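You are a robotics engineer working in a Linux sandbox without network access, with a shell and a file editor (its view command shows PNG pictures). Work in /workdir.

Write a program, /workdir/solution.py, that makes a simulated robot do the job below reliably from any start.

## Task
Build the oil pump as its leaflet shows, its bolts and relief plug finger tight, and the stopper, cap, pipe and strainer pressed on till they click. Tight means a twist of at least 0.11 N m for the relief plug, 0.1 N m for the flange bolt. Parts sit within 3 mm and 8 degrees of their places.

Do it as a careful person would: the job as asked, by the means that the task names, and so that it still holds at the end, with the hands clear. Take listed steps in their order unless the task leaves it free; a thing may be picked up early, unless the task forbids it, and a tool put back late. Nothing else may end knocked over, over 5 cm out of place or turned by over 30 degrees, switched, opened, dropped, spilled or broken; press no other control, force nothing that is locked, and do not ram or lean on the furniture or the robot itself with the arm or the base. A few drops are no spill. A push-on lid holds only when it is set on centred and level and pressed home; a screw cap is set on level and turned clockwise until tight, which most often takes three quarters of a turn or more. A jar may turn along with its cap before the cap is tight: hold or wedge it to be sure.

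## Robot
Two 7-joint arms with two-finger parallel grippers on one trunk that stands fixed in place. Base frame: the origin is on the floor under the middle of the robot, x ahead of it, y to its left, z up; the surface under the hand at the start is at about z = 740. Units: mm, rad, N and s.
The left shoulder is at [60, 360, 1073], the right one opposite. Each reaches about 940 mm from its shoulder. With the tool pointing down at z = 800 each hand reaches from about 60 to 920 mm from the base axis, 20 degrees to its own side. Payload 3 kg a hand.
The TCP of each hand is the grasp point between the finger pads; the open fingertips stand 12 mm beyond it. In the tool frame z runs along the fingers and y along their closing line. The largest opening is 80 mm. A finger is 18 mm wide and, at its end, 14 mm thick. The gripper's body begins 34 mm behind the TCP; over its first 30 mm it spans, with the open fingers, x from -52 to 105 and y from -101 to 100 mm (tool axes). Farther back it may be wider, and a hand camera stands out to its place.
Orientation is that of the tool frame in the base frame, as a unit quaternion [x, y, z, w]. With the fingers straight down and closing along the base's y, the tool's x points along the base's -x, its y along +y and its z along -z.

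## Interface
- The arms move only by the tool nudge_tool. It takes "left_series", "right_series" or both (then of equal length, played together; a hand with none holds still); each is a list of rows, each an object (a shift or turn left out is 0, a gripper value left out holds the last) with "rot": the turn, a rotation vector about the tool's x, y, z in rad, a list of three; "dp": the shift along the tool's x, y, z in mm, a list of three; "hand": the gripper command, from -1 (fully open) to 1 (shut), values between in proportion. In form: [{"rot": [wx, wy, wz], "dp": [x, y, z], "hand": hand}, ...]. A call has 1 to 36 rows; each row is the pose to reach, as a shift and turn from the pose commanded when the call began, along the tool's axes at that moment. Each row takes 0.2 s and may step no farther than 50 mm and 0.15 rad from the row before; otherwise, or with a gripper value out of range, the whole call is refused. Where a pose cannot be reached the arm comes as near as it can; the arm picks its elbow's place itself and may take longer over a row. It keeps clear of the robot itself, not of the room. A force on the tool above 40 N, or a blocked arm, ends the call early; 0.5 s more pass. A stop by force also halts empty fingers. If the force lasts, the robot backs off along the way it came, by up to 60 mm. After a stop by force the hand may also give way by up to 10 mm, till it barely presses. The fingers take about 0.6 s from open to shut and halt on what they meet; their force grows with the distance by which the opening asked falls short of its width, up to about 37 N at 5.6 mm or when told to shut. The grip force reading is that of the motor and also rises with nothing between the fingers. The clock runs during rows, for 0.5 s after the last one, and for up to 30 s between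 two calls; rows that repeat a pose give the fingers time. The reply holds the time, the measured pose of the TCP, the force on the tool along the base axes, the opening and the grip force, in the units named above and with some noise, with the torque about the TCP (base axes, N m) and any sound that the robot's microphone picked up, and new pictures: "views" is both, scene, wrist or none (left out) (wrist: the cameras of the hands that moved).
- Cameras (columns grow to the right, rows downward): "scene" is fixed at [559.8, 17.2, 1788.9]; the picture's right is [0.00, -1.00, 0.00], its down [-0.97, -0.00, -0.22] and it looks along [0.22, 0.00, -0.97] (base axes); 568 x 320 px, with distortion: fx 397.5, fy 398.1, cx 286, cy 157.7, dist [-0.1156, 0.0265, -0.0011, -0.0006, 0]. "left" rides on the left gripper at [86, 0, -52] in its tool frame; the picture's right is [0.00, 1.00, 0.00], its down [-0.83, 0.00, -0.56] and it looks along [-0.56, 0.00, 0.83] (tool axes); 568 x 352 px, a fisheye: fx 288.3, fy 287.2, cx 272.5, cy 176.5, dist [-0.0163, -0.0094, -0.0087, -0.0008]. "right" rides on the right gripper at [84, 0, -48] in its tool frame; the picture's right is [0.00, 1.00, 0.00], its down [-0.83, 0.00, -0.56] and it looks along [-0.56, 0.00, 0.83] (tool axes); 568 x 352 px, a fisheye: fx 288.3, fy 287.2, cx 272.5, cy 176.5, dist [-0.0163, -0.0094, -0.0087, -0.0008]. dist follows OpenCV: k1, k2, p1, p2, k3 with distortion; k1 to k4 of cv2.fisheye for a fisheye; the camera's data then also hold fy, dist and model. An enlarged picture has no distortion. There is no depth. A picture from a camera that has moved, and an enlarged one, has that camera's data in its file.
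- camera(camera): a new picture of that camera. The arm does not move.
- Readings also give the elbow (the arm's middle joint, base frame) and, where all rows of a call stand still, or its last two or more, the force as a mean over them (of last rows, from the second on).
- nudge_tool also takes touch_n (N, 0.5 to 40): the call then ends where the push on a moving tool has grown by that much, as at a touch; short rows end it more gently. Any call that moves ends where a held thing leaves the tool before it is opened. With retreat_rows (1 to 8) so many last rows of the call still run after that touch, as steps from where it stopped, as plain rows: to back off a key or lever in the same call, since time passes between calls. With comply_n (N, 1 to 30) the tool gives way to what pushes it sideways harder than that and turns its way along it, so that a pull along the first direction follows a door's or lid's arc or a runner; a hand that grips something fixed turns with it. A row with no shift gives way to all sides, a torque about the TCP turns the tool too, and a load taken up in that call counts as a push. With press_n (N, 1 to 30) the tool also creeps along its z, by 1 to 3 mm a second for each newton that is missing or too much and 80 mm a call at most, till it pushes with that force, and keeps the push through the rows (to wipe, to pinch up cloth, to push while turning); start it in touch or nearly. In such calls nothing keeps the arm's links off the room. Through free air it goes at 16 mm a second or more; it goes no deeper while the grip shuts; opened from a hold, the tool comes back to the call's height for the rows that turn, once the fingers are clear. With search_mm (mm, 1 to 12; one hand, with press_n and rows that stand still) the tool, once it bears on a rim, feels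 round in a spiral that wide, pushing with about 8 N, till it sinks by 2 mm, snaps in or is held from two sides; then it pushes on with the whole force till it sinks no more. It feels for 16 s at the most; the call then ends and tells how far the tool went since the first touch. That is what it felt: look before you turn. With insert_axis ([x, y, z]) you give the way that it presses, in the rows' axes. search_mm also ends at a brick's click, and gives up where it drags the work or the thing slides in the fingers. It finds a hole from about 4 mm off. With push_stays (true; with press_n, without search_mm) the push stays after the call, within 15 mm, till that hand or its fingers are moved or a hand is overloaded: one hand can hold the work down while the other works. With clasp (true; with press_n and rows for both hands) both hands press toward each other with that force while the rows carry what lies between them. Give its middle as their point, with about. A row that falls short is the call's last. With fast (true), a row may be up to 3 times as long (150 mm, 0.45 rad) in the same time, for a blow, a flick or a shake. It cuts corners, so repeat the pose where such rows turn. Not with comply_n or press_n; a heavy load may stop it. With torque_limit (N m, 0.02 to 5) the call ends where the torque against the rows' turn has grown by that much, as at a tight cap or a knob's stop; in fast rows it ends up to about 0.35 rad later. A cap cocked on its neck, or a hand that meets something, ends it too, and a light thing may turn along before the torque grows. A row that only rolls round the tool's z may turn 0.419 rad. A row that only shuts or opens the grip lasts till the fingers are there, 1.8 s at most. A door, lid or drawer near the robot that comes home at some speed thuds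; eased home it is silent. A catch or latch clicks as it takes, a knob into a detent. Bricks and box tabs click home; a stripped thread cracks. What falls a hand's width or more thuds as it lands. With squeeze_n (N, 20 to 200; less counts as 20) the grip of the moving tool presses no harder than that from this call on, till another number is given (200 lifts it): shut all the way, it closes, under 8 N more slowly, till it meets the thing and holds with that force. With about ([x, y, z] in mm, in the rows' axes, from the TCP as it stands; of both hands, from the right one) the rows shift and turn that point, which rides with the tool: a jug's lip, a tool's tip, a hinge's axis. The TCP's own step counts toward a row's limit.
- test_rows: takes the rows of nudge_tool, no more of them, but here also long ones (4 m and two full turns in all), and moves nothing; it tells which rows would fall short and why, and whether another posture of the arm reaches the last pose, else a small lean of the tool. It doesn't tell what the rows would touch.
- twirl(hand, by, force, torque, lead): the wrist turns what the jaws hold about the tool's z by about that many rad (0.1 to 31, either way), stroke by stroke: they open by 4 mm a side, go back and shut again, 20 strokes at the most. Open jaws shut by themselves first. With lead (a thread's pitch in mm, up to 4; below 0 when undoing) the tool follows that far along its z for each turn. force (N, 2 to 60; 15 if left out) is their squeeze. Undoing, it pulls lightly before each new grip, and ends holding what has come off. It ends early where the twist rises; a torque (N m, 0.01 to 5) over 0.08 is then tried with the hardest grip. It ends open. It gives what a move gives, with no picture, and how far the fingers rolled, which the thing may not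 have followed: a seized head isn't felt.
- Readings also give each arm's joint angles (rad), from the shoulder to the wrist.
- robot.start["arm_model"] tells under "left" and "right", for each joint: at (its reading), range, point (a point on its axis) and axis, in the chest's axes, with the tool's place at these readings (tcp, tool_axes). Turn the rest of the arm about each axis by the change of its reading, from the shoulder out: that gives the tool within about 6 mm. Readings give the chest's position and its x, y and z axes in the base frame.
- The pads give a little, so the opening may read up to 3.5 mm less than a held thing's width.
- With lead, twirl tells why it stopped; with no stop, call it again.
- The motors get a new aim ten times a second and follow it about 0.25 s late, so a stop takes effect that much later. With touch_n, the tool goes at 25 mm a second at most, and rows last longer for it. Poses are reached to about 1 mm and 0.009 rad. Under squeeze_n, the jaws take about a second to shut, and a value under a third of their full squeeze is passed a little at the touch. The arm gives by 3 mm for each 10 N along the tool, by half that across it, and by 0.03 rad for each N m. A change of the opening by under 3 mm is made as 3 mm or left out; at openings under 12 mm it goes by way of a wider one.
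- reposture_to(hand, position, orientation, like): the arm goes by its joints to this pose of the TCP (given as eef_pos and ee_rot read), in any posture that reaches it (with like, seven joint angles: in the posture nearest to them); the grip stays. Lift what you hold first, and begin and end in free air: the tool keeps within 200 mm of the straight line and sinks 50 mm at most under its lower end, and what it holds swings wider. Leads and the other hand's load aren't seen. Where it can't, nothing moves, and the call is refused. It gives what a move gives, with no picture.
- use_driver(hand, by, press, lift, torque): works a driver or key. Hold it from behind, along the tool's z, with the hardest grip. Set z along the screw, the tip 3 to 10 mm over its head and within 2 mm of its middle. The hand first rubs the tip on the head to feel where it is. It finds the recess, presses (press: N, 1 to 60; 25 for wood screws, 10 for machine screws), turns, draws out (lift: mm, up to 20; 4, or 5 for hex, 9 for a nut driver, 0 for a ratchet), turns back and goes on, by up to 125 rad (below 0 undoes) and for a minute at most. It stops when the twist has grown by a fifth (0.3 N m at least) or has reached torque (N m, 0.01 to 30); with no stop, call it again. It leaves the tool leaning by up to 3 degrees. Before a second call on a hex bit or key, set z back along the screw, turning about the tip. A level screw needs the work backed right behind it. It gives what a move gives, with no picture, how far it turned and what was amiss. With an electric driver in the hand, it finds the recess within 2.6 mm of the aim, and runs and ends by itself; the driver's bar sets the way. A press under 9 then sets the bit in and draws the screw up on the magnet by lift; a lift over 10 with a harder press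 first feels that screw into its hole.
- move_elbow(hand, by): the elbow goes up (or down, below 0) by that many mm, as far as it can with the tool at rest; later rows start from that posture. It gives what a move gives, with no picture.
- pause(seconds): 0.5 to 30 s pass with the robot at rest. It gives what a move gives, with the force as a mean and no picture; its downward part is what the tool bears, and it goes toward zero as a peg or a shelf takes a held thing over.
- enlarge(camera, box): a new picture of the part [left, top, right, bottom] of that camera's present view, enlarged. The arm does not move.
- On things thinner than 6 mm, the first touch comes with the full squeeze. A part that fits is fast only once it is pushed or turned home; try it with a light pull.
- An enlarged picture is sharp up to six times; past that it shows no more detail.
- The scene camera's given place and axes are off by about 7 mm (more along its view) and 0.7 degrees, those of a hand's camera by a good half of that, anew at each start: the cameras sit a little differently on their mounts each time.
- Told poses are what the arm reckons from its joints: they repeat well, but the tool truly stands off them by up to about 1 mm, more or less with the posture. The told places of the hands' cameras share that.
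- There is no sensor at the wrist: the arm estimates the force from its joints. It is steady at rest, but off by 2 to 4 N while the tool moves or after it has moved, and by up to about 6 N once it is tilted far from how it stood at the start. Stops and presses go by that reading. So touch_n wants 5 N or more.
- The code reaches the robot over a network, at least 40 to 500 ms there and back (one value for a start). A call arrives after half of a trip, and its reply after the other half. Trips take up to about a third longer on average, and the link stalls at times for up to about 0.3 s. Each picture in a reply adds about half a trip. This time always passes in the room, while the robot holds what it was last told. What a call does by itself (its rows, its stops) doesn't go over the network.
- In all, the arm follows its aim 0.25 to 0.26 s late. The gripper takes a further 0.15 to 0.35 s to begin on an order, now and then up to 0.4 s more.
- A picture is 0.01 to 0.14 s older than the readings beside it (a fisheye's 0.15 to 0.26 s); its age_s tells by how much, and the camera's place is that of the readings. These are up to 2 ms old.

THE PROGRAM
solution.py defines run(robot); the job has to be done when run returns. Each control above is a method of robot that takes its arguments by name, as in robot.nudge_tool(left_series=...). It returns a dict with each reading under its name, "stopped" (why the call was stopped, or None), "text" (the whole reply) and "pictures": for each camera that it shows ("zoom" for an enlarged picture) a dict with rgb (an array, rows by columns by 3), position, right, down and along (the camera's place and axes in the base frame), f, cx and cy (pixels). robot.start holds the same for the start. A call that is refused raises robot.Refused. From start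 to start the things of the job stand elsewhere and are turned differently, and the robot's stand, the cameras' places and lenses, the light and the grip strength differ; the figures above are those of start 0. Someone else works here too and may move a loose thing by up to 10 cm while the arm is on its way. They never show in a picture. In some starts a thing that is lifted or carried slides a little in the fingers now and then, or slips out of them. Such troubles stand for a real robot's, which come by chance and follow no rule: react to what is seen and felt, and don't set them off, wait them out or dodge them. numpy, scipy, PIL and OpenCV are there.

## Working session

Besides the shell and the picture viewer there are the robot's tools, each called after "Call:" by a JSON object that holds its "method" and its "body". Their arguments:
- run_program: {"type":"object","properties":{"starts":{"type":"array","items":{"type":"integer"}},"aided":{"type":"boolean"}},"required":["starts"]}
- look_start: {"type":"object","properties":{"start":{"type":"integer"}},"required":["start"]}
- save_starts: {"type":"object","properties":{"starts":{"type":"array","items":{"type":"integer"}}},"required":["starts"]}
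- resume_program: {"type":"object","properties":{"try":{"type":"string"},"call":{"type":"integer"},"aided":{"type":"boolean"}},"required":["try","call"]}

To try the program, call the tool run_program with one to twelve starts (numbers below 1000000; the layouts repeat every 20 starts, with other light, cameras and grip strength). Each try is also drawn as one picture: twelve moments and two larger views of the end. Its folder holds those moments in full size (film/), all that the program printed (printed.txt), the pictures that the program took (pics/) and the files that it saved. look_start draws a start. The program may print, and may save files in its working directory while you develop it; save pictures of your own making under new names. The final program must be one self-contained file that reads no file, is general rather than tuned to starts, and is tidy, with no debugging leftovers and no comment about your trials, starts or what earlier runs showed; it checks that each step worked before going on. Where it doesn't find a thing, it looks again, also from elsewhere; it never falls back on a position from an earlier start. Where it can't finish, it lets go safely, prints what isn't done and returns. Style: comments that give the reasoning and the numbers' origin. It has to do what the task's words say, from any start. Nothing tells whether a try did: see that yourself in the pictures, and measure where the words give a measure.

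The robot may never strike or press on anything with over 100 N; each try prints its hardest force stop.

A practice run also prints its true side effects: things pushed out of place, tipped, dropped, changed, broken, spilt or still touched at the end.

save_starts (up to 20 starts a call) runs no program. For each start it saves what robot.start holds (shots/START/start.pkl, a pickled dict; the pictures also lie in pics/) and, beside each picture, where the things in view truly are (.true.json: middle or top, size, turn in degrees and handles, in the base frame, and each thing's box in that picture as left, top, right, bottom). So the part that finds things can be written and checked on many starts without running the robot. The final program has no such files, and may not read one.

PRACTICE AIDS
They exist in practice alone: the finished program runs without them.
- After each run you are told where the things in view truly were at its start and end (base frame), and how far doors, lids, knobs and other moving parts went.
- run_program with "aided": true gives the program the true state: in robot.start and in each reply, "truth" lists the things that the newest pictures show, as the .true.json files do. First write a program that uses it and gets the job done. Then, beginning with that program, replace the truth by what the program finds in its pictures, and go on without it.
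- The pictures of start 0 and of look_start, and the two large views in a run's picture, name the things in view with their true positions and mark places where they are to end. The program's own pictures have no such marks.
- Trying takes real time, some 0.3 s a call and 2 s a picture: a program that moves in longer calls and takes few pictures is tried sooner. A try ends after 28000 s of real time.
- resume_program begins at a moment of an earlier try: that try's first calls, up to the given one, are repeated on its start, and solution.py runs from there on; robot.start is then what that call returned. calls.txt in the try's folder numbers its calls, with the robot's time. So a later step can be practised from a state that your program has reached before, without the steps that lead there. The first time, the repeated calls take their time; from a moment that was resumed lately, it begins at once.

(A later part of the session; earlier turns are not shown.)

```bash
cd /workdir; cat dev/src/g_bench.py
```

```text
# ------------------------------------------------------------------ finding things

def centred(shape, middle, axes):
    return Pose(middle + axes[:, 2] * shape.length / 2, axes)


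def resting(shape, middle, axes, floor):
    """The pose of a shape that rests on a level floor with its middle over a point."""
    pose = centred(shape, middle, axes)
    return pose.shifted(UP * (floor - pose.of(shape.skin)[:, 2].min()))


def spins(shape):
    """Turns about its axis that show a shape to within 2.5 mm."""
    return np.arange(0, shape.period, min(shape.period / 4, np.degrees(2.5 / shape.radius))) if shape.period else [0]


def stances(shape, lean):
    """The axes that a shape may have at this lean, in steps that show its ends to within 1.2 mm."""
    if lean % 180 == 0:
        return [about_y(lean) @ about_z(spin) for spin in spins(shape)]
    step = min(12, np.degrees(2.4 / (shape.length / 2)))
    return [about_z(to) @ about_y(lean) @ about_z(shape.lying_spin) for to in np.arange(0, 360, step)]


def likeness(views, part, pose, free, **options):
    """Fits the part to the views and rates the result by both its edges and its colour."""
    share, pose = fit(views, part.shape, pose, free, part.depth(pose), **options)
    colour = np.mean([tint(view, part.shape, pose, part.depth(pose)) for view in views])
    return share * min(1, colour / 0.4), pose


def landed(part, pose, eye, relief):
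    """One picture gives no depth: slides a glimpsed part along the line of sight to where it would rest."""
    middle, skin = part.middle(pose), pose.of(part.shape.skin)
    shifts = np.arange(110 - middle[2], MAT - middle[2], -2)[:, None] * (eye - middle) / (eye - middle)[2]
    ground = np.argmax(np.r_[relief.under(middle + shifts) > (middle + shifts)[:, 2], True])
    for shift in shifts[:ground][::-1]:
        if np.mean(relief.under(skin + shift) > skin[:, 2] + shift[2] + 1) < 0.1:
            return pose.shifted(shift)
    return pose


def stands_out(part, pose, relief):
    """Whether a fair share of the part is above all that is known to be there, unlike a hole or another part."""
    skin = pose.of(part.shape.skin)
    return np.percentile(skin[:, 2] - relief.under(skin), 75) > min(4, part.shape.length / 4)


def near_any(point, others):
    return any(np.linalg.norm(point - other) < 9 for other in others)


def crossing(eyes, points):
    """Where the lines of sight from the eyes through the points come closest."""
    across = [np.eye(3) - np.outer(d, d) for d in unit(np.subtract(points, eyes))]
    return np.linalg.solve(sum(across), sum(a @ eye for a, eye in zip(across, eyes)))


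def recognise(views, part, rough, eye, relief):
    """The likeness and pose of a part that was glimpsed from eye, by two close views.  A glimpse
    often has the place right and the attitude wrong, so every way to lie or lean is tried again."""
    shape, middle, window = part.shape, part.middle(rough), 55 if part.flat else 28
    rise = (eye - middle) / (eye - middle)[2]       # it may stand in a hole, and so lie deeper than it seemed
    guesses = [rough.shifted(dz * rise) for dz in range(-21, 13, 3)]
    for lean in (15, 30, 45) if part.flat else (0, *shape.leans(), *range(15, 90, 15 if shape.length > 40 else 30)):
        poses = [centred(shape, middle, axes) for axes in stances(shape, lean)]
        if part.flat:       # a plate that tips over keeps its heading
            poses = [centred(shape, middle, p.axes @ about_z(rough.yaw - p.leans_to)) for p in poses]
        elif lean % 180 and shape.period:
            poses = [Pose(p.at, p.axes @ about_z(k * shape.period / 4)) for p in poses for k in range(4)]
        way = landed(part, poses[0], eye, relief).at - poses[0].at
        poses = [p.shifted(way + dz * rise) for p in poses for dz in (0, -shape.radius / 2)]
        for _, pose in scan(views[0], shape, poses, window, part.depth(poses[0]), 3):
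            _, other = scan(views[1], shape, [pose], window, part.depth(pose))[0]
            point = crossing([view.camera.at for view in views], [part.middle(pose), part.middle(other)])
            guesses += [pose, centred(shape, point, pose.axes)]
    reaches = (8, 6, 4)[:3 * part.flat] + (3, 2, 1.2, 0.7, 0.4)
    share, pose = best(likeness(views, part, guess, range(6), reaches=reaches) for guess in guesses)
    # Edges tell the lean only roughly; on a flat it is known from the shape.
    lean = min([0, *shape.leans()], key=lambda angle: abs(angle - pose.lean))
    if abs(lean - pose.lean) < (1 if part.flat else 18):
        axes = about_z(pose.leans_to) @ about_y(lean - pose.lean) @ about_z(-pose.leans_to) @ pose.axes
        level = best(likeness(views, part, centred(shape, part.middle(pose) + dz * UP, axes), (0, 1, 2, 5))
                     for dz in (-2, 0, 2))
        skin = level[1].of(shape.skin)
        rests = abs(np.min(skin[:, 2]) - np.median(relief.under(skin))) < 2.5
        if level[0] > (0.6 if rests else 0.85) * share:
            return level
    return share, pose


class Bench:
    """What stands where, and how the hands get round it."""

    def __init__(self, robot):
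        self.arms = Arm(robot, "left"), Arm(robot, "right")
        self.parts = kit()
        # The leaflet leans back behind the mat; a ramp at its steepest keeps the hands off it.
        self.fixtures = [block((x, 300), (-600, 600), 3 * (x - 150)) for x in range(140, 240, 8)]

    def relief(self, floor=MAT, without=None):
        parts = [p.pose.of(p.shape.skin) for p in self.parts if p.pose and p is not without]
        return Relief(floor, PUMP + self.fixtures + parts)

    def travel(self, arm, at, yaw, tilt, gap=None, load=None, via=()):
        """Takes the hand to at, over whatever is in the way.  A load (points in tool axes) goes as low
        as it safely can, so that it wouldn't fall far, and stops 8 mm over what lies beneath at."""
        wrist = arm.frame.of(at - arm.wrist_back * attitude(yaw, tilt)[:, 2])
        for other in self.arms:
            if other is not arm:        # the robot keeps its wrists some 250 mm apart
                other.park(max(300, other.outward * wrist[1] + 280))
        empty = load is None
        body = np.vstack([hand_points(int(max(arm.gap, gap or 0)) + 2)] + ([] if empty else [load]))
        corners = np.array([arm.at[:2], *via, at[:2]])
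        run = np.r_[0, np.cumsum(np.linalg.norm(np.diff(corners, axis=0), axis=1))]
        count = int(max(run[-1] / 24, np.hypot(yaw - arm.yaw, tilt - arm.tilt) / 8)) + 2
        way = np.linspace((0, 0, 0, arm.yaw, arm.tilt), (0, 0, 0, yaw, tilt), count)
        way[:, :2] = np.column_stack([np.interp(np.linspace(0, run[-1], count), run, c) for c in corners.T])
        for station in way[1:-1]:       # while it turns, the hand may have to draw back to stay within reach
            low = vec(*station[:2], min(arm.at[2], at[2]))
            station[:3] -= heading(arm.bearing(low)) * max(0, 12 - arm.spare_reach(low, *station[3:]))
        relief = self.relief(floor=MAT + 22)        # a part that has been moved unseen is no higher than this
        need = np.array([relief.rise(Pose(p[:3], attitude(*p[3:])).of(body), 10) + (14 if empty else 8) for p in way])
        last = at[2] if empty else need[-1]
        need = maximum_filter1d(need, 3)
        need[0] = max(need[0], arm.at[2])
        if empty:
            need = np.maximum(need, np.linspace(arm.at[2], last, count))
        way[:, 2] = np.minimum(np.maximum.accumulate(need), np.maximum.accumulate(need[::-1])[::-1])
        goal = np.r_[at[:2], last, yaw, tilt]
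        if gap is not None and abs(gap - arm.gap) > 6 and way[0, 2] > arm.at[2] + 3:
            arm.go(way[0, :3])          # up before the fingers move
        # The first and last stations are given twice, or the arm would cut those corners.
        stopped = arm.follow([way[0], *way, way[-1], goal], gap, step=40 if empty else 30)
        if not stopped and 3 < np.linalg.norm(arm.at - goal[:3]) < 20:
            stopped = arm.follow([goal])
        if stopped or np.linalg.norm(arm.at - goal[:3]) > 6:
            raise Trouble(f"the {arm.side} hand didn't get to {np.round(goal[:3])}: {stopped or 'out of reach'}")

    def overlook(self, arm, spot, yaw, half=78):
        """Pictures of a square of 300 mm round spot: the whole view, then nine enlarged tiles, each with its middle."""
        middles = [vec(*spot[:2], -25) + about_z(yaw) @ (dx, dy, 0) for dx in (-95, 0, 95) for dy in (-100, 0, 100)]
        self.travel(arm, middles[4] - 55 * heading(yaw) + 175 * UP, yaw, 0, gap=80)
        return [(arm.look(), middles[4])] + [(arm.zoom(middle, half), middle) for middle in middles]

    def sightings(self, part, tiles, poses, count, relief=None):
        """The best places for the part in the tiles that no other part has, as (likeness, pose, eye).  poses
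        gives the poses to try at a tile's middle; with a relief, their level is only a first guess."""
        shape, found = part.shape, []
        for view, middle in tiles[:1] if part.flat else tiles[1:]:
            tried = poses(middle)
            places = scan(view, shape, tried, 150 if part.flat else 52, part.depth(tried[0]), 2 + count // 4)
            found += [(score, pose, view) for score, pose in places if not self.taken(part, pose)]
        rated = []
        for _, pose, view in sorted(found, key=lambda f: -f[0])[:count]:
            eye, free = view.camera.at, (0, 1, 3, 4, 5) if pose.lean > 10 else (0, 1, 5) if shape.period else (0, 1)
            if relief and part.flat:    # a plate is big enough for its size to tell its level and slant
                rated.append((*likeness([view], part, pose, range(6), reaches=(8, 6, 4, 3, 2, 1.2)), eye))
            else:
                rated.append((*likeness([view], part, landed(part, pose, eye, relief) if relief else pose, free), eye))
        return rated

    def taken(self, part, pose):
        """Whether another part is known to stand at this place in the kit."""
        return any(apart(part.middle(pose), p.middle(p.pose)) < min(p.shape.radius, 45) + 3
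                   for p in self.parts if p.pose and p is not part and not p.entered)

    def survey(self):
        """Calibrates both hands on the pump body and finds the parts on either side of it."""
        left, right = self.arms
        right.park()
        calibrate(left, find_body(left))
        left.park()
        calibrate(right, left.frame)
        right.park()
        sides = [self.overlook(arm, vec(-20, 275 * np.sign(arm.shoulder[1])), 0) for arm in self.arms[::-1]]
        found = []
        for part in {p.shape: p for p in self.parts}.values():
            def standing(middle):
                return [Pose(vec(*middle[:2], part.floor + part.height), about_z(spin)) for spin in spins(part.shape)]
            count = 5 + sum(p.shape is part.shape for p in self.parts)
            found += [(*seen, part.shape) for tiles in sides for seen in self.sightings(part, tiles, standing, count)]
        # The clearest sightings choose first: each gear looks fairly like the other one, too.
        for share, pose, _, shape in sorted(found, key=lambda f: -f[0]):
            part = next((p for p in self.parts if p.shape is shape and not p.pose), None)
            if part and share > 0.3 and not self.taken(part, pose):
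                part.home = part.pose = pose
                DEBUG("found", part.name, share, pose.at, pose.yaw)
                if shape is GASKET:     # it lies on two rails
                    self.fixtures += [pose.of(block((-34, 34), (y - 3, y + 3), -2)) for y in (-38, 38)]
        holes = np.array([p.pose.at for p in self.parts if p.pose and p.floor == TRAY])
        if len(holes):      # the tray has a rim of 33 mm round its holes
            self.fixtures.append(block(*zip(holes.min(0)[:2] - 33, holes.max(0)[:2] + 33), TRAY))

    def close_views(self, target, half, count):
        """Enlarged pictures of a point from as many clear directions, at least 50 degrees apart, by one hand.
        For a point far out, the hand stands back and tilts."""
        relief, options = self.relief(), []
        for arm, yaw, tilt, back in product(self.arms, range(-210, 211, 15), (0, 15, 30), (15, 65)):
            tool = Pose(target + UP * (20 + half + max(0, tilt - 15)) - back * heading(yaw), attitude(yaw, tilt))
            if arm.reaches(tool.at, yaw, tilt, 20):
                lift = max(0, relief.rise(tool.of(hand_points(80)), 10) + 14)
                sight = np.linspace(target, tool.of(arm.mount.at) + UP * lift, 40)[3:]
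                cost = 0.3 * (lift + tilt + back) + 3 * max(0, relief.rise(sight, 3))
                cost += 0.05 * (abs(yaw - arm.bearing(target)) + apart(arm.at, target))
                options.append((cost, arm, tool.at + UP * lift, yaw, tilt))
        views = []
        for _ in range(count):
            if not options:
                raise Trouble(f"no hand gets a view of {np.round(target)}")
            _, arm, at, yaw, tilt = cheapest(options)
            self.travel(arm, at, yaw, tilt, gap=80)
            views.append(arm.zoom(target, half))
            options = [(o[0] + 10 * (abs(wrap(o[3] - yaw)) < 70), *o[1:]) for o in options
                       if o[1] is arm and abs(wrap(o[3] - yaw)) > 50]
        return views

    def examine(self, part, rough, eye):
        """Takes a close look from two sides at what was glimpsed from eye.  Gives its likeness and its pose."""
        shape, middle = part.shape, part.middle(rough)
        views = self.close_views(middle - 4 * unit(eye - middle), max(shape.radius, shape.length / 2) + 22, 2)
        return recognise(views, part, rough, eye, self.relief())

    def glimpses(self, part, tiles, tried):
        """Untried places in the tiles where the part may be, upright, lying or leaning."""
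        shape, relief, seen = part.shape, self.relief(), []
        for lean in [0] if part.flat else [0, *shape.leans(), 30, 60]:
            def poses(middle):
                # A plate may even hang on the long shaft; the rest can't lie higher than on the cover's boss.
                top = 60 if part.flat else min(28, relief.under(middle, 45))
                return [resting(shape, middle, axes, floor) for axes in stances(shape, lean)
                        for floor in np.arange(MAT + 6, top + 8, 14 if shape.radius > 15 else 28)]
            seen += [(share, pose, eye) for share, pose, eye in self.sightings(part, tiles, poses, 8, relief)
                     if share > 0.2 and not self.taken(part, pose) and not near_any(part.middle(pose), tried)]
            if seen and best(seen)[0] > 0.6:
                break
        return seen

    def search(self, part, near):
        """Yields what may be the part, as (likeness, pose): round near first, then all over the bench."""
        grid = sorted((vec(-20, y, 0) for y in (-330, -110, 110, 330)), key=lambda spot: apart(spot, near))
        towards_pump = np.degrees(np.arctan2(-near[1], max(-near[0], 0)))
        looks = [(near, towards_pump), (near, 0.0)]
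        looks += [(spot, yaw) for spot in grid for yaw in (0, -80 * np.sign(spot[1]))]
        relief, tried = self.relief(), []
        # What has fallen onto the pump is hard to make out from afar, so the spot under near gets a close look, too.
        fallen = 0.45, centred(part.shape, vec(*near[:2], relief.under(near) + 10), np.eye(3)), near + 200 * UP
        for spot, yaw in looks:
            arm = min(self.arms, key=lambda a: apart(a.shoulder, spot))
            spot = spot - heading(arm.bearing(spot)) * max(0, apart(arm.shoulder, spot) - 770)
            tiles, enough = self.overlook(arm, spot, yaw, max(78, 55 + part.shape.length / 2)), len(tried) + 4
            for _, rough, eye in sorted([fallen, *self.glimpses(part, tiles, tried)], key=lambda g: -g[0]):
                if len(tried) < enough and not near_any(part.middle(rough), tried):
                    tried.append(part.middle(rough))
                    with suppress(Trouble):     # a false glimpse may lie out of reach
                        share, pose = self.examine(part, rough, eye)
                        DEBUG("  examined", _, rough.at, rough.lean, share, pose.at, pose.lean, pose.leans_to, stands_out(part, pose, relief), TRUTH(self.arms[0], part, pose))
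                        if stands_out(part, pose, relief):
                            yield share, pose

    def find(self, part, near):
        """The pose of a part that isn't where it was, or None.  Other things can pass for it with a likeness
        of about a half, so such a sighting counts only if the bench shows nothing better, and twice at most."""
        share, pose = 0.35, None
        for sighting in self.search(part, near):
            share, pose = best([(share, pose), sighting])
            if share > 0.58:
                break
        else:
            part.doubts += 1
            if not pose or part.doubts > 2:
                return None
        # Where both ends are alike, the one nearer the robot is the handier top.
        flip = part.shape.two_way and pose.lean > 80 and pose.axes[0, 2] > 0
        return centred(part.shape, part.middle(pose), pose.axes * (1, -1, -1)) if flip else pose

    def follow_pump(self):
        """The pump stands loose.  If it has been shifted, the frame goes with it and the rest stays behind."""
        lids = [Part("body", BODY, MAT, 40, 0, 0, (0, 0, 0), 0, 0)] + [p for p in self.parts if p.flat and p.entered]
        lid, seat = lids[-1], vec(*lids[-1].seat)
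        view, = self.close_views(seat, 130, 1)
        guesses = [Pose(seat, about_z(yaw)) for yaw in range(-30, 31, 3)]
        share, seen = fit([view], lid.shape, scan(view, lid.shape, guesses, 100)[0][1], (0, 1, 5))
        DEBUG("  pump", share, seen.at, seen.yaw)
        if share < 0.45 or max(apart(seen.at, seat), abs(seen.yaw)) < 2:
            return
        share, seen = self.examine(lid, seen, view.camera.at)
        if share > 0.45 and abs(seen.at[2] - seat[2]) < 2:
            moved = Pose(vec(*seen.at[:2], 0), about_z(seen.yaw))
            DEBUG("  PUMP MOVED", share, moved.at, moved.yaw)
            for arm in self.arms:
                arm.rebase(arm.frame.carry(moved))
            self.fixtures = [moved.local(points) for points in self.fixtures]
            for part in self.parts:
                if not part.entered:
                    part.home, part.pose = (pose and pose.seen_from(moved) for pose in (part.home, part.pose))
```

```bash
cd /workdir; cat dev/src/h_job.py | head -420
```

```text
# ------------------------------------------------------------------ planning a grip

@dataclass
class Pinch:
    point: np.ndarray       # the point of the part that comes midway between the pads
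    depth: float            # how far the fingertips reach under it
    width: float
    yaws: np.ndarray
    seats: bool = False     # whether the part can be set in from there
    cost: float = 0.0


@dataclass
class Grip:
    arm: Arm
    pinch: Pinch
    at: np.ndarray
    yaw: float
    tilt: float

    def held(self, pose):
        return pose.seen_from(Pose(self.at, attitude(self.yaw, self.tilt)))

    def righting_tilt(self, pose):
        """The tilt at which the hand holds a part upright that it has taken in this pose."""
        axes = self.held(pose).axes
        return np.degrees(np.arctan2(-axes[0, 2], -axes[2, 2]))

    def like(self, other):
        return (self.arm is other.arm and apart(self.at, other.at) < 15
                and abs(self.yaw - other.yaw) < 25 and abs(self.tilt - other.tilt) < 8)


PLUG_START = 48     # the plug only stands in the mouth until it has been turned so far that its thread has caught


def every(step):
    return np.arange(-360, 361, step)


def pinches(part):
    """The ways to pinch the part as it is."""
    pose, shape = part.pose, part.shape
    if shape is GASKET:
        # Its lobes leave no room beside the shafts: take it across its waist, from cusp (13.3) to edge (51.4),
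        # set back by 0.6 so that the slanting inner finger passes midway between the shafts.
        level = pose.lean < 1.5
        waist = [Pinch(pose.of((x, -0.6 * side, 0)), part.bite, part.width, pose.yaw + 90 * side + every(360),
                       seats=level, cost=0 if level else 30) for x in (-32.35, 32.35) for side in (-1, 1)]
        # Flat on the mat or askew, it may be taken between a lobe and an end, to be put back on its rails.
        slant = np.radians(pose.lean)
        return waist + [Pinch(pose.of((0, y, 0)), 5 + 12 * np.sin(slant), 21.4 * np.cos(slant), pose.yaw + every(180))
                        for y in (-48.8, 48.8)]
    if shape is COVER:      # by the ends of its boss, or across it
        return [Pinch(pose.at, part.bite, part.width, pose.yaw + every(180), pose.lean < 10),
                Pinch(pose.at, part.bite, 24, pose.yaw + 90 + every(180))]
    if pose.lean < 10:
        return [Pinch(pose.at, part.bite, part.width, pose.yaw + every(60 if part.pitch else 10), True)]
    # A slanting finger spans 15 mm along the part: it has to miss flanges and teeth, and be near a long part's middle.
    down = {PLUG: -3, BOLT: -3, SHORT_GEAR: 4, LONG_GEAR: 30, PIPE: 25, STRAINER: 3}.get(shape, 0)
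    yaws = pose.leans_to + every(180 if pose.lean < 170 else 20)
    foot = pose.of((0, 0, 1 - shape.length))
    ways = [Pinch(pose.of((0, 0, -down)), 9, part.width, yaws, True),
            Pinch(foot, 7 if pose.lean < 170 else 4.5, 2 * shape.profile[-2, 0], yaws, cost=10)]
    # In a tight corner any grab round its middle will do; the pads turn it into line.
    for turn in range(0, 180, 30):
        closing = heading(pose.leans_to + turn + 90)
        across = (pose.of(shape.skin) - part.middle(pose)) @ closing
        if np.ptp(across) < 70:
            point = part.middle(pose) + closing * (across.max() + across.min()) / 2
            ways.append(Pinch(point, 7, np.ptp(across), pose.leans_to + turn + every(180), cost=40 if turn else 20))
    return ways


def grips(arm, part, relief):
    """The best grips of one hand for each pinch and tilt, as (cost, grip)."""
    tilts = (0, 4, 8, 12, 15, 18, 22)
    if part.pose.lean >= 10:
        tilts = (-50, -45, -35, -25, -12, 0, 12) + (25, 38) * part.flat
    for pinch, tilt, aside in product(pinches(part), tilts, (0, -6, 6)):
        options = []
        for yaw in pinch.yaws:
            at = pinch.point + aside * heading(yaw) + UP * (finger_drop(tilt) - pinch.depth)
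            cost, shy = strain(arm, relief, at, yaw, tilt, int(pinch.width) + 8)
            if np.isfinite(cost) and pinch.depth - shy > (2.5 if pinch.seats else min(2.5, part.shape.length / 2)):
                shy = min(shy, pinch.depth - 2.5)       # for the thin gasket the fingertips go right down to the mat
                grip = Grip(arm, replace(pinch, depth=pinch.depth - shy), at + UP * shy, yaw, tilt)
                askew = part.flat * max(0, 158 - grip.held(part.pose).lean)       # the fingers off square with a plate
                options.append((cost + pinch.cost + 4 * (shy + askew) + 5 * abs(aside), grip))
        yield from sorted(options, key=lambda option: option[0])[:3 if aside == 0 else 1]


def seatings(part, grip, relief, phase):
    """The ways to hold the part upright at its seat from this grip, as (cost, (top, yaw, tilt)).
    phase is the yaw that the part needs there."""
    held, tilt, period = grip.held(part.pose), grip.righting_tilt(part.pose), part.shape.period
    if not grip.pinch.seats or not -25 < tilt < 57:
        return
    yaws = every(10)
    if period and not part.pitch:
        yaws = every(period) + phase - Pose(held.at, attitude(0, tilt) @ held.axes).yaw
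    top, sweep = vec(*part.seat[:2], part.rest), (0, 16, 32, PLUG_START) if part.shape is PLUG else (0,)
    gap = int(grip.pinch.width) + 6
    for yaw in yaws:
        cost, shy = np.max([strain(grip.arm, relief, top - attitude(y, tilt) @ held.at, y, tilt, gap)
                            for y in yaw - np.array(sweep)], axis=0)
        if np.isfinite(cost) and part.rest + shy <= part.sure:
            yield cost + 2 * shy + 0.03 * abs(yaw - grip.yaw), (top + UP * shy, yaw, tilt)


def layings(part, grip, relief):
    """The ways to lay the part down from this grip, as (cost, (top, yaw, tilt), the pose in which it comes to rest).
    A plate goes back to its place in the kit.  The rest goes to the free mat round the pump, as it is or tipped
    upwards, and best with its top towards the robot, where the hand has room to slant down to it."""
    arm, shape, held = grip.arm, part.shape, grip.held(part.pose)
    if part.flat and part.home:
        places, floor, tilts = [part.home.at], part.floor, [grip.tilt, grip.righting_tilt(part.pose)]
        yaws = grip.yaw + wrap(part.home.yaw - part.pose.yaw, shape.period) + every(360)
    else:
        front = -85 - shape.length / 2      # 20 mm from the base plate
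        places, floor = [vec(front, y, 0) for y in (-130, -60, 10, 110)] + [vec(-10, -200, 0), vec(-20, 117, 0)], MAT
        tilts, yaws = [grip.tilt] + [20, 27] * bool(grip.tilt < -20), grip.yaw + every(30)
    for spot, yaw, tilt in product(places, yaws, tilts):
        if not arm.reaches(spot, yaw, tilt, 0):
            continue
        laid = resting(shape, spot, attitude(yaw, tilt) @ held.axes, floor + 0.5)
        cost, shy = strain(arm, relief, laid.at - attitude(yaw, tilt) @ held.at, yaw, tilt, int(grip.pinch.width) + 8)
        if np.isfinite(cost) and shy < 8 and relief.rise(laid.of(shape.skin), 10) < 0:
            lean = min([0, *shape.leans()], key=lambda angle: abs(angle - laid.lean))
            towards = 30 * round(laid.leans_to / 30) * bool(lean)
            cost += 4 * shy + 0.03 * abs(yaw - grip.yaw) + abs(lean - laid.lean)
            cost += 0.2 * bool(lean) * (180 - abs(towards))
            outcome = part.home if part.flat else resting(shape, spot, about_z(towards) @ about_y(lean), floor)
            yield cost, (laid.at + UP * shy, yaw, tilt), outcome


# ------------------------------------------------------------------ the job

class Job(Bench):
    def __init__(self, robot):
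        super().__init__(robot)
        self.holding = None     # the part in a hand, with its grip and its pose in the tool's axes
        self.tried = []         # the grips that were tried on the present part

    def options(self, part, relief):
        """The grips on the part as (cost, grip), and the ways to set it in from them as (cost, grip, goal)."""
        # A grip that has failed once may have been unlucky; after that, others go first.
        picks = [(cost + 80 * max(0, sum(map(grip.like, self.tried)) - 1), grip)
                 for arm in self.arms for cost, grip in grips(arm, part, relief)]
        # The gears mesh when they are turned from the leaflet's phase by opposite angles.
        phase = -self.parts[0].pose.yaw if part.shape is LONG_GEAR else 0.0
        return picks, [(cost + more, grip, goal)
                       for cost, grip in picks for more, goal in seatings(part, grip, relief, phase)]

    def plan(self, part):
        """The best grip, its goal (top, yaw, tilt) and whether that is the seat; if not, it is a handier place."""
        relief = self.relief(without=part)
        picks, direct = self.options(part, relief)
        if direct:
            return *cheapest(direct)[1:], True
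        # What counts is whether it can be set in from the new place, or else at least be tipped up from there.
        by_tilt = {(grip.arm, grip.tilt): (cost, grip) for cost, grip in sorted(picks, key=lambda pick: -pick[0])}
        ways = [(cost + more, grip, *way)
                for cost, grip in by_tilt.values() for more, *way in layings(part, grip, relief)]
        choice, outlook = (np.inf,), {}
        for cost, grip, goal, outcome in sorted(ways, key=lambda way: way[0]):
            key = tuple(np.round(outcome.of(UP), 1))
            if cost < choice[0] and key not in outlook and len(outlook) < 60:
                picks, direct = self.options(replace(part, pose=outcome), relief)
                tips = outcome.lean < 170 and any(g.tilt < -40 for _, g in picks)
                outlook[key] = 0 if direct else 150 if tips else 300
            choice = cheapest([choice, (cost + outlook.get(key, np.inf), grip, goal)])
        if np.isinf(choice[0]):
            raise Trouble(f"the {part.name} lies where no hand can take it")
        return *choice[1:], False

    def take(self, part, grip):
        """Measures the part from afar and from just above it, then picks it up."""
        arm, pinch, shape, planned = grip.arm, grip.pinch, part.shape, part.pose
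        depth, free = part.depth(planned), (0, 1, 5) if shape.period or planned.lean > 10 else (0, 1)

        def glance(pose):
            lying = planned.lean > 30
            half = max(shape.radius, lying * shape.length / 2) + 18
            view = arm.zoom(part.middle(pose) if lying else pose.at - 5 * UP, half)
            share, pose = best(fit([view], shape, pose.shifted(d * heading(grip.yaw)), free, depth) for d in (-3, 0, 3))
            DEBUG("  glance", share, pose.at - planned.at)
            if share < 0.3:
                raise Trouble(f"the {part.name} has been moved", planned.at)
            return view, pose

        def aim(pose):
            turn = Rotation.from_matrix(pose.axes @ planned.axes.T).as_rotvec(degrees=True)[2]
            return vec(*pose.at[:2], planned.at[2]) + about_z(turn) @ (grip.at - planned.at), grip.yaw + turn

        self.travel(arm, grip.at + 80 * UP, grip.yaw, grip.tilt, gap=min(80, pinch.width + 32))
        far, seen = glance(planned)
        at, yaw = aim(seen)
        hover = pinch.depth + 6 + (planned.lean > 10) * shape.radius
        arm.go(at + UP * hover, yaw, grip.tilt, gap=pinch.width + 9, step=25)
        near, _ = glance(seen)
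        _, both = fit([far, near], shape, seen, (2, *free), depth)
        seen = both if abs(both.at[2] - seen.at[2]) < 1.6 else seen
        at, yaw = aim(seen)
        DEBUG("  both", _, both.at - planned.at, yaw - grip.yaw, TRUTH(arm, part, seen))
        self.lower(arm, at, yaw, grip.tilt)
        if arm.at[2] > at[2] + pinch.depth - 1:
            arm.go(at + 50 * UP, step=15)
            raise Trouble(f"the fingers met something at the {part.name}", planned.at)
        arm.trim(vec(*at[:2], max(at[2], arm.at[2] - 1)), yaw, grip.tilt, 0.8)
        arm.grip(0, squeeze_n=20 if shape in (GASKET, SPRING) else 200)       # those two would buckle
        held = seen.seen_from(arm.tool)
        held.at[1] -= arm.tool.local(seen.of(planned.local(pinch.point)))[1]    # the pads centre it
        if not pinch.seats:
            pinch.width = min(pinch.width, arm.gap + 2)     # it may have turned between the pads
        grip.at, grip.yaw, part.pose, self.holding = arm.at, yaw, None, (part, grip, held)
        DEBUG("  grip", arm.at - at, arm.gap, arm.force)
        arm.move(arm.at + 20 * UP, step=10)
        self.check_grip()

    def lower(self, arm, at, yaw, tilt):
        """Goes down to at, or until something is touched.  The force reading jumps by several N in free
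        air too, so a stop well short is tried again more firmly."""
        for touch in (8, 14):
            stopped = arm.move(at, yaw, tilt, step=4, touch_n=touch)
            DEBUG("  lower", touch, bool(stopped), arm.at - at, arm.force, arm.gap)
            if not stopped or arm.at[2] < at[2] + 1.5 or arm.gap < 2:
                return

    def check_grip(self):
        part, grip, held = self.holding
        if grip.arm.gap < max(grip.pinch.width - 5, 2):       # the pads give by up to 3.5 mm
            self.holding = None
            raise Trouble(f"the {part.name} slipped out of the fingers", grip.arm.tool.of(held.at))

    def carry(self, top, yaw, tilt):
        """Brings the held part over a place.  It goes round the front of the pump rather than across it."""
        part, grip, held = self.holding
        arm, start = grip.arm, grip.arm.at
        across = start[1] * top[1] < 0 and abs(start[1]) > 100 and abs(top[1]) > 30
        via = [(-95, 80 * np.sign(start[1])), (-95, top[1])] if across else []
        at = top - attitude(yaw, tilt) @ held.at
        sag = max(0, grip.pinch.depth - 10) * UP @ attitude(yaw, tilt)      # a deep grip leaves room for a long slide
        try:
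            self.travel(arm, at, yaw, tilt, load=held.of(part.shape.skin) - sag, via=via)
        finally:
            self.check_grip()
        arm.trim(vec(*at[:2], arm.at[2]), yaw, tilt)
        self.check_grip()

    def let_go(self):
        part, grip, held = self.holding
        arm = grip.arm
        pose, self.holding = arm.tool.carry(held), None
        arm.grip(grip.pinch.width + 7)
        arm.move(arm.at + UP * (pose.of(part.shape.skin)[:, 2].max() - arm.at[2] + finger_drop(arm.tilt) + 14), step=12)
        return pose

    def put_down(self, top, yaw, tilt):
        """Sets the held part down anywhere but in its seat.  Gives where."""
        _, grip, held = self.holding
        self.carry(top, yaw, tilt)
        self.lower(grip.arm, top - attitude(yaw, tilt) @ held.at, yaw, tilt)
        return self.let_go().at

    def put_back(self):
        _, grip, held = self.holding
        return self.put_down(Pose(grip.at, attitude(grip.yaw, grip.tilt)).of(held.at), grip.yaw, grip.tilt)

    def allow_for_slide(self):
        """A part may have slid down between the pads on the way, as far as to their tips: a picture tells."""
        part, grip, held = self.holding
        shape, pose = part.shape, grip.arm.tool.carry(held)
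        half = min(shape.length, 50) / 2
        view = grip.arm.zoom(pose.at - UP * half, max(shape.radius, half) + 14)
        slides = np.arange(0, max(7, grip.pinch.depth), 2)
        share, seen = best(fit([view], shape, pose.shifted(-dz * UP), (2,)) for dz in slides)
        DEBUG("  in hand", share, seen.at[2] - pose.at[2], grip.arm.gap, TRUTH(grip.arm, part, pose))
        if share > 0.35 and seen.at[2] < pose.at[2] - 1.2:
            held.at = grip.arm.tool.local(seen.at)

    def set_in(self, top, yaw, tilt):
        """Lowers the held part into or onto its seat, far enough to be let go."""
        part, grip, held = self.holding
        arm = grip.arm

        def level():
            return arm.tool.of(held.at)[2]

        for _ in range(2):
            self.carry(top, yaw, tilt)
            at = top - attitude(yaw, tilt) @ held.at - UP * (top[2] == part.rest)
            self.allow_for_slide()
            self.lower(arm, at, yaw, tilt)
            self.check_grip()
            if level() > part.sure and part.shape is not GASKET:
                # It stands on the rim: feel round for the hole.
                arm.send([{}] * 4, press_n=10, search_mm=3, insert_axis=(-UP @ arm.tool.axes).tolist())
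                DEBUG("  searched", level(), (arm.at - at)[:2], arm.force, TAIL(arm))
                self.check_grip()
            if part.joint == "tight" and level() < part.sure:
                arm.push(22, down_to=at[2])
            DEBUG("  set in", level(), (arm.at - at)[:2], arm.force, arm.gap)
            if level() < part.sure + 0.5:
                return
            arm.move(arm.at + 12 * UP, step=6)
            self.check_grip()
        raise Trouble(f"the {part.name} won't go in")

    def bring(self, part):
        """Takes a loose part and enters it in its seat."""
        for arm in self.arms:
            arm.clicked = False
        grip, (top, yaw, tilt), seating = self.plan(part)
        DEBUG(part.name, "plan", 0, grip.arm.side, grip.yaw, grip.tilt, grip.at - grip.pinch.point, grip.pinch.depth, grip.pinch.width, seating, top, yaw, tilt)
        self.tried.append(grip)
        self.take(part, grip)
        arm, held = grip.arm, self.holding[2]
        if not seating:
            raise Trouble(f"the {part.name} had to be laid down for a better grip", self.put_down(top, yaw, tilt))
        self.set_in(top, yaw, tilt)
        if part.shape is PLUG:
            place, yaws = arm.tool.of(held.at), yaw - np.linspace(0, PLUG_START, 7)[1:]
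            arm.follow([np.r_[place - attitude(y, tilt) @ held.at, y, tilt] for y in yaws], torque_limit=0.5)
        self.let_go()
        if not self.inspect(part, arm):
            raise Trouble(f"the {part.name} isn't in its seat", vec(*part.seat))

    def inspect(self, part, arm=None):
        """Looks whether the part is in its seat, through that arm's camera as it stands, else from a better place."""
        seat = vec(*part.seat)
        part.pose = None
        if part.hidden:
            part.pose = Pose(seat) if self.shows_in_tower(part) else None
        else:
            half = max(30, part.shape.radius + 12)
            part.pose = ((arm and self.gauge(part, arm.zoom(seat, half)))
                         or self.gauge(part, *self.close_views(seat + UP * (part.rest - seat[2]), half, 1)))
        part.entered = part.pose is not None
        return part.entered

    def gauge(self, part, view):
        """The pose of the part on its seat's axis, if the view shows it there and entered."""
        shape, depth = part.shape, min(part.height, part.seat[2])
        spin = (5,) if shape.period else ()
        tip = (3, 4) if shape is GASKET else ()
        guesses = [Pose(vec(*part.seat[:2], z), about_z(yaw)) for z in np.arange(part.seat[2], part.sure + 2, 2)
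                   for yaw in (np.arange(0, shape.period, 15) if shape.period and shape.radius < 30 else [0])]
        share, pose = best(fit([view], shape, guess, (2, *spin, *tip), depth) for guess in guesses)
        closer, _ = fit([view], shape, pose, (0, 1, 2, *spin), depth, reaches=(1.2, 0.7, 0.4))     # it has some play
        DEBUG("  gauge", part.name, share, closer, pose.at[2], wrap(pose.yaw, shape.period or 360), pose.lean, TRUTH(self.arms[0], part, pose))
        return pose if (share > 0.35 or closer > 0.5) and part.in_seat(pose) else None

    def shows_in_tower(self, part):
        """Looks straight down the tower: the part's colour has to show in its bore and not over its rim.
        The bare bore is a dull brown (saturation under 0.4), the plunger a rich one (0.8)."""
        relief, seat = self.relief(), vec(*part.seat)
        options = [(strain(arm, relief, at, yaw, -15, 80)[0], arm, at, yaw)
                   for arm in self.arms for yaw in range(-180, 181, 20)
                   for at in [vec(*TOWER, 160) - attitude(yaw, -15) @ arm.mount.at]]
        _, arm, at, yaw = min(options, key=lambda option: option[0] + 0.1 * apart(option[1].at, seat))
        self.travel(arm, at, yaw, -15, gap=80)
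        view = arm.zoom(seat, 16)
        inside, over = (colour_share(view.sample(view.pixels(circle[None, :, :3])), part.shape.colour, 0.5).mean()
                        for circle in (ring(5.4, seat[2], TOWER), ring(10.5, TOWER_TOP, TOWER)))
        DEBUG("  in tower", part.name, inside, over)
        return inside > 0.15 and over < 0.06

    def press_home(self, part):
        """Presses on the part's top with the shut fingertips: in the grip it would slide from about 20 N on."""
        relief, seat = self.relief(without=part), vec(*part.seat)

        def pressing(yaw, tilt, top):       # a tilted fingertip touches with its edge
            return top - attitude(yaw, tilt) @ (8.5 * (tilt > 0), 0, 12)

        options = [(cost + tilt + 50 * shy + 0.03 * abs(yaw - arm.yaw) + 0.03 * apart(arm.at, seat), arm, yaw, tilt)
                   for arm, yaw, tilt in product(self.arms, range(-180, 181, 10), range(0, 22, 3))
                   for cost, shy in [strain(arm, relief, pressing(yaw, tilt, seat + UP), yaw, tilt, 0)]]
        _, arm, yaw, tilt = cheapest(options)
        DEBUG("  press", arm.side, yaw, tilt, part.pose.at[2])
        home = pressing(yaw, tilt, seat)[2]
        for force in (32, 45):
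            touch = pressing(yaw, tilt, part.pose.at)
            self.travel(arm, touch + 14 * UP, yaw, tilt, gap=0)
            arm.grip(0)
            arm.trim(touch + 1.5 * UP, yaw, tilt)
            arm.push(force, down_to=home - 4)
            felt = arm.at[2] - home
            DEBUG("  pressed", arm.at - pressing(yaw, tilt, seat), arm.force, arm.clicked)
            arm.go(touch + 30 * UP, step=10)
            if not self.inspect(part, arm):
                raise Trouble(f"the {part.name} isn't in its seat", seat)
            proud = part.pose.at[2] - seat[2]
            if part.joint == "tight":       # a dowel has some play, so the picture tells its height only to 2 mm
                proud = max(felt, proud - 2)
            if arm.clicked if part.joint == "snap" else proud < 1:
                return
        if proud > (0.5 if part.joint == "snap" else 2):
            raise Trouble(f"the {part.name} doesn't go home")

    def tighten(self, part):
        """Runs a plug or bolt down in strokes of the wrist, with a look at its head before each.  It is tight
        when it is down on its seat and its corners prise the fingers apart instead of following them:
        that takes the grip (27 N or more) times the length of a flat (7.5 mm or more), so 0.2 N m."""
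        seat = vec(*part.seat)
        arm, lean = self.wrist_for(part)
        bearing, bite = arm.bearing(seat), 7 - lean / 8
        to_grip = -UP * bite / 2 - attitude(bearing, lean)[:, 2] * (12 - bite / 2)
        latest = bearing + (90 if arm.outward > 0 else 180)     # any farther back, the elbow would swing
        self.travel(arm, part.pose.at + to_grip + 16 * UP, bearing, lean, gap=part.width + 5)
        DEBUG("  tighten", arm.side, lean)
        left_at, stopped, prised = part.pose.yaw, None, False
        for _ in range(22):
            head = self.read_head(arm, part, latest)
            lagged = abs(wrap(head.yaw - left_at, 60)) > 7
            final = (stopped or lagged) and head.at[2] < seat[2] + part.pitch
            first = bearing + 45 if final else latest
            arm.roll(first - (first - head.yaw) % 60)           # the pads have to meet two flats
            at = head.at + to_grip
            arm.shift(at - arm.at, 2)
```

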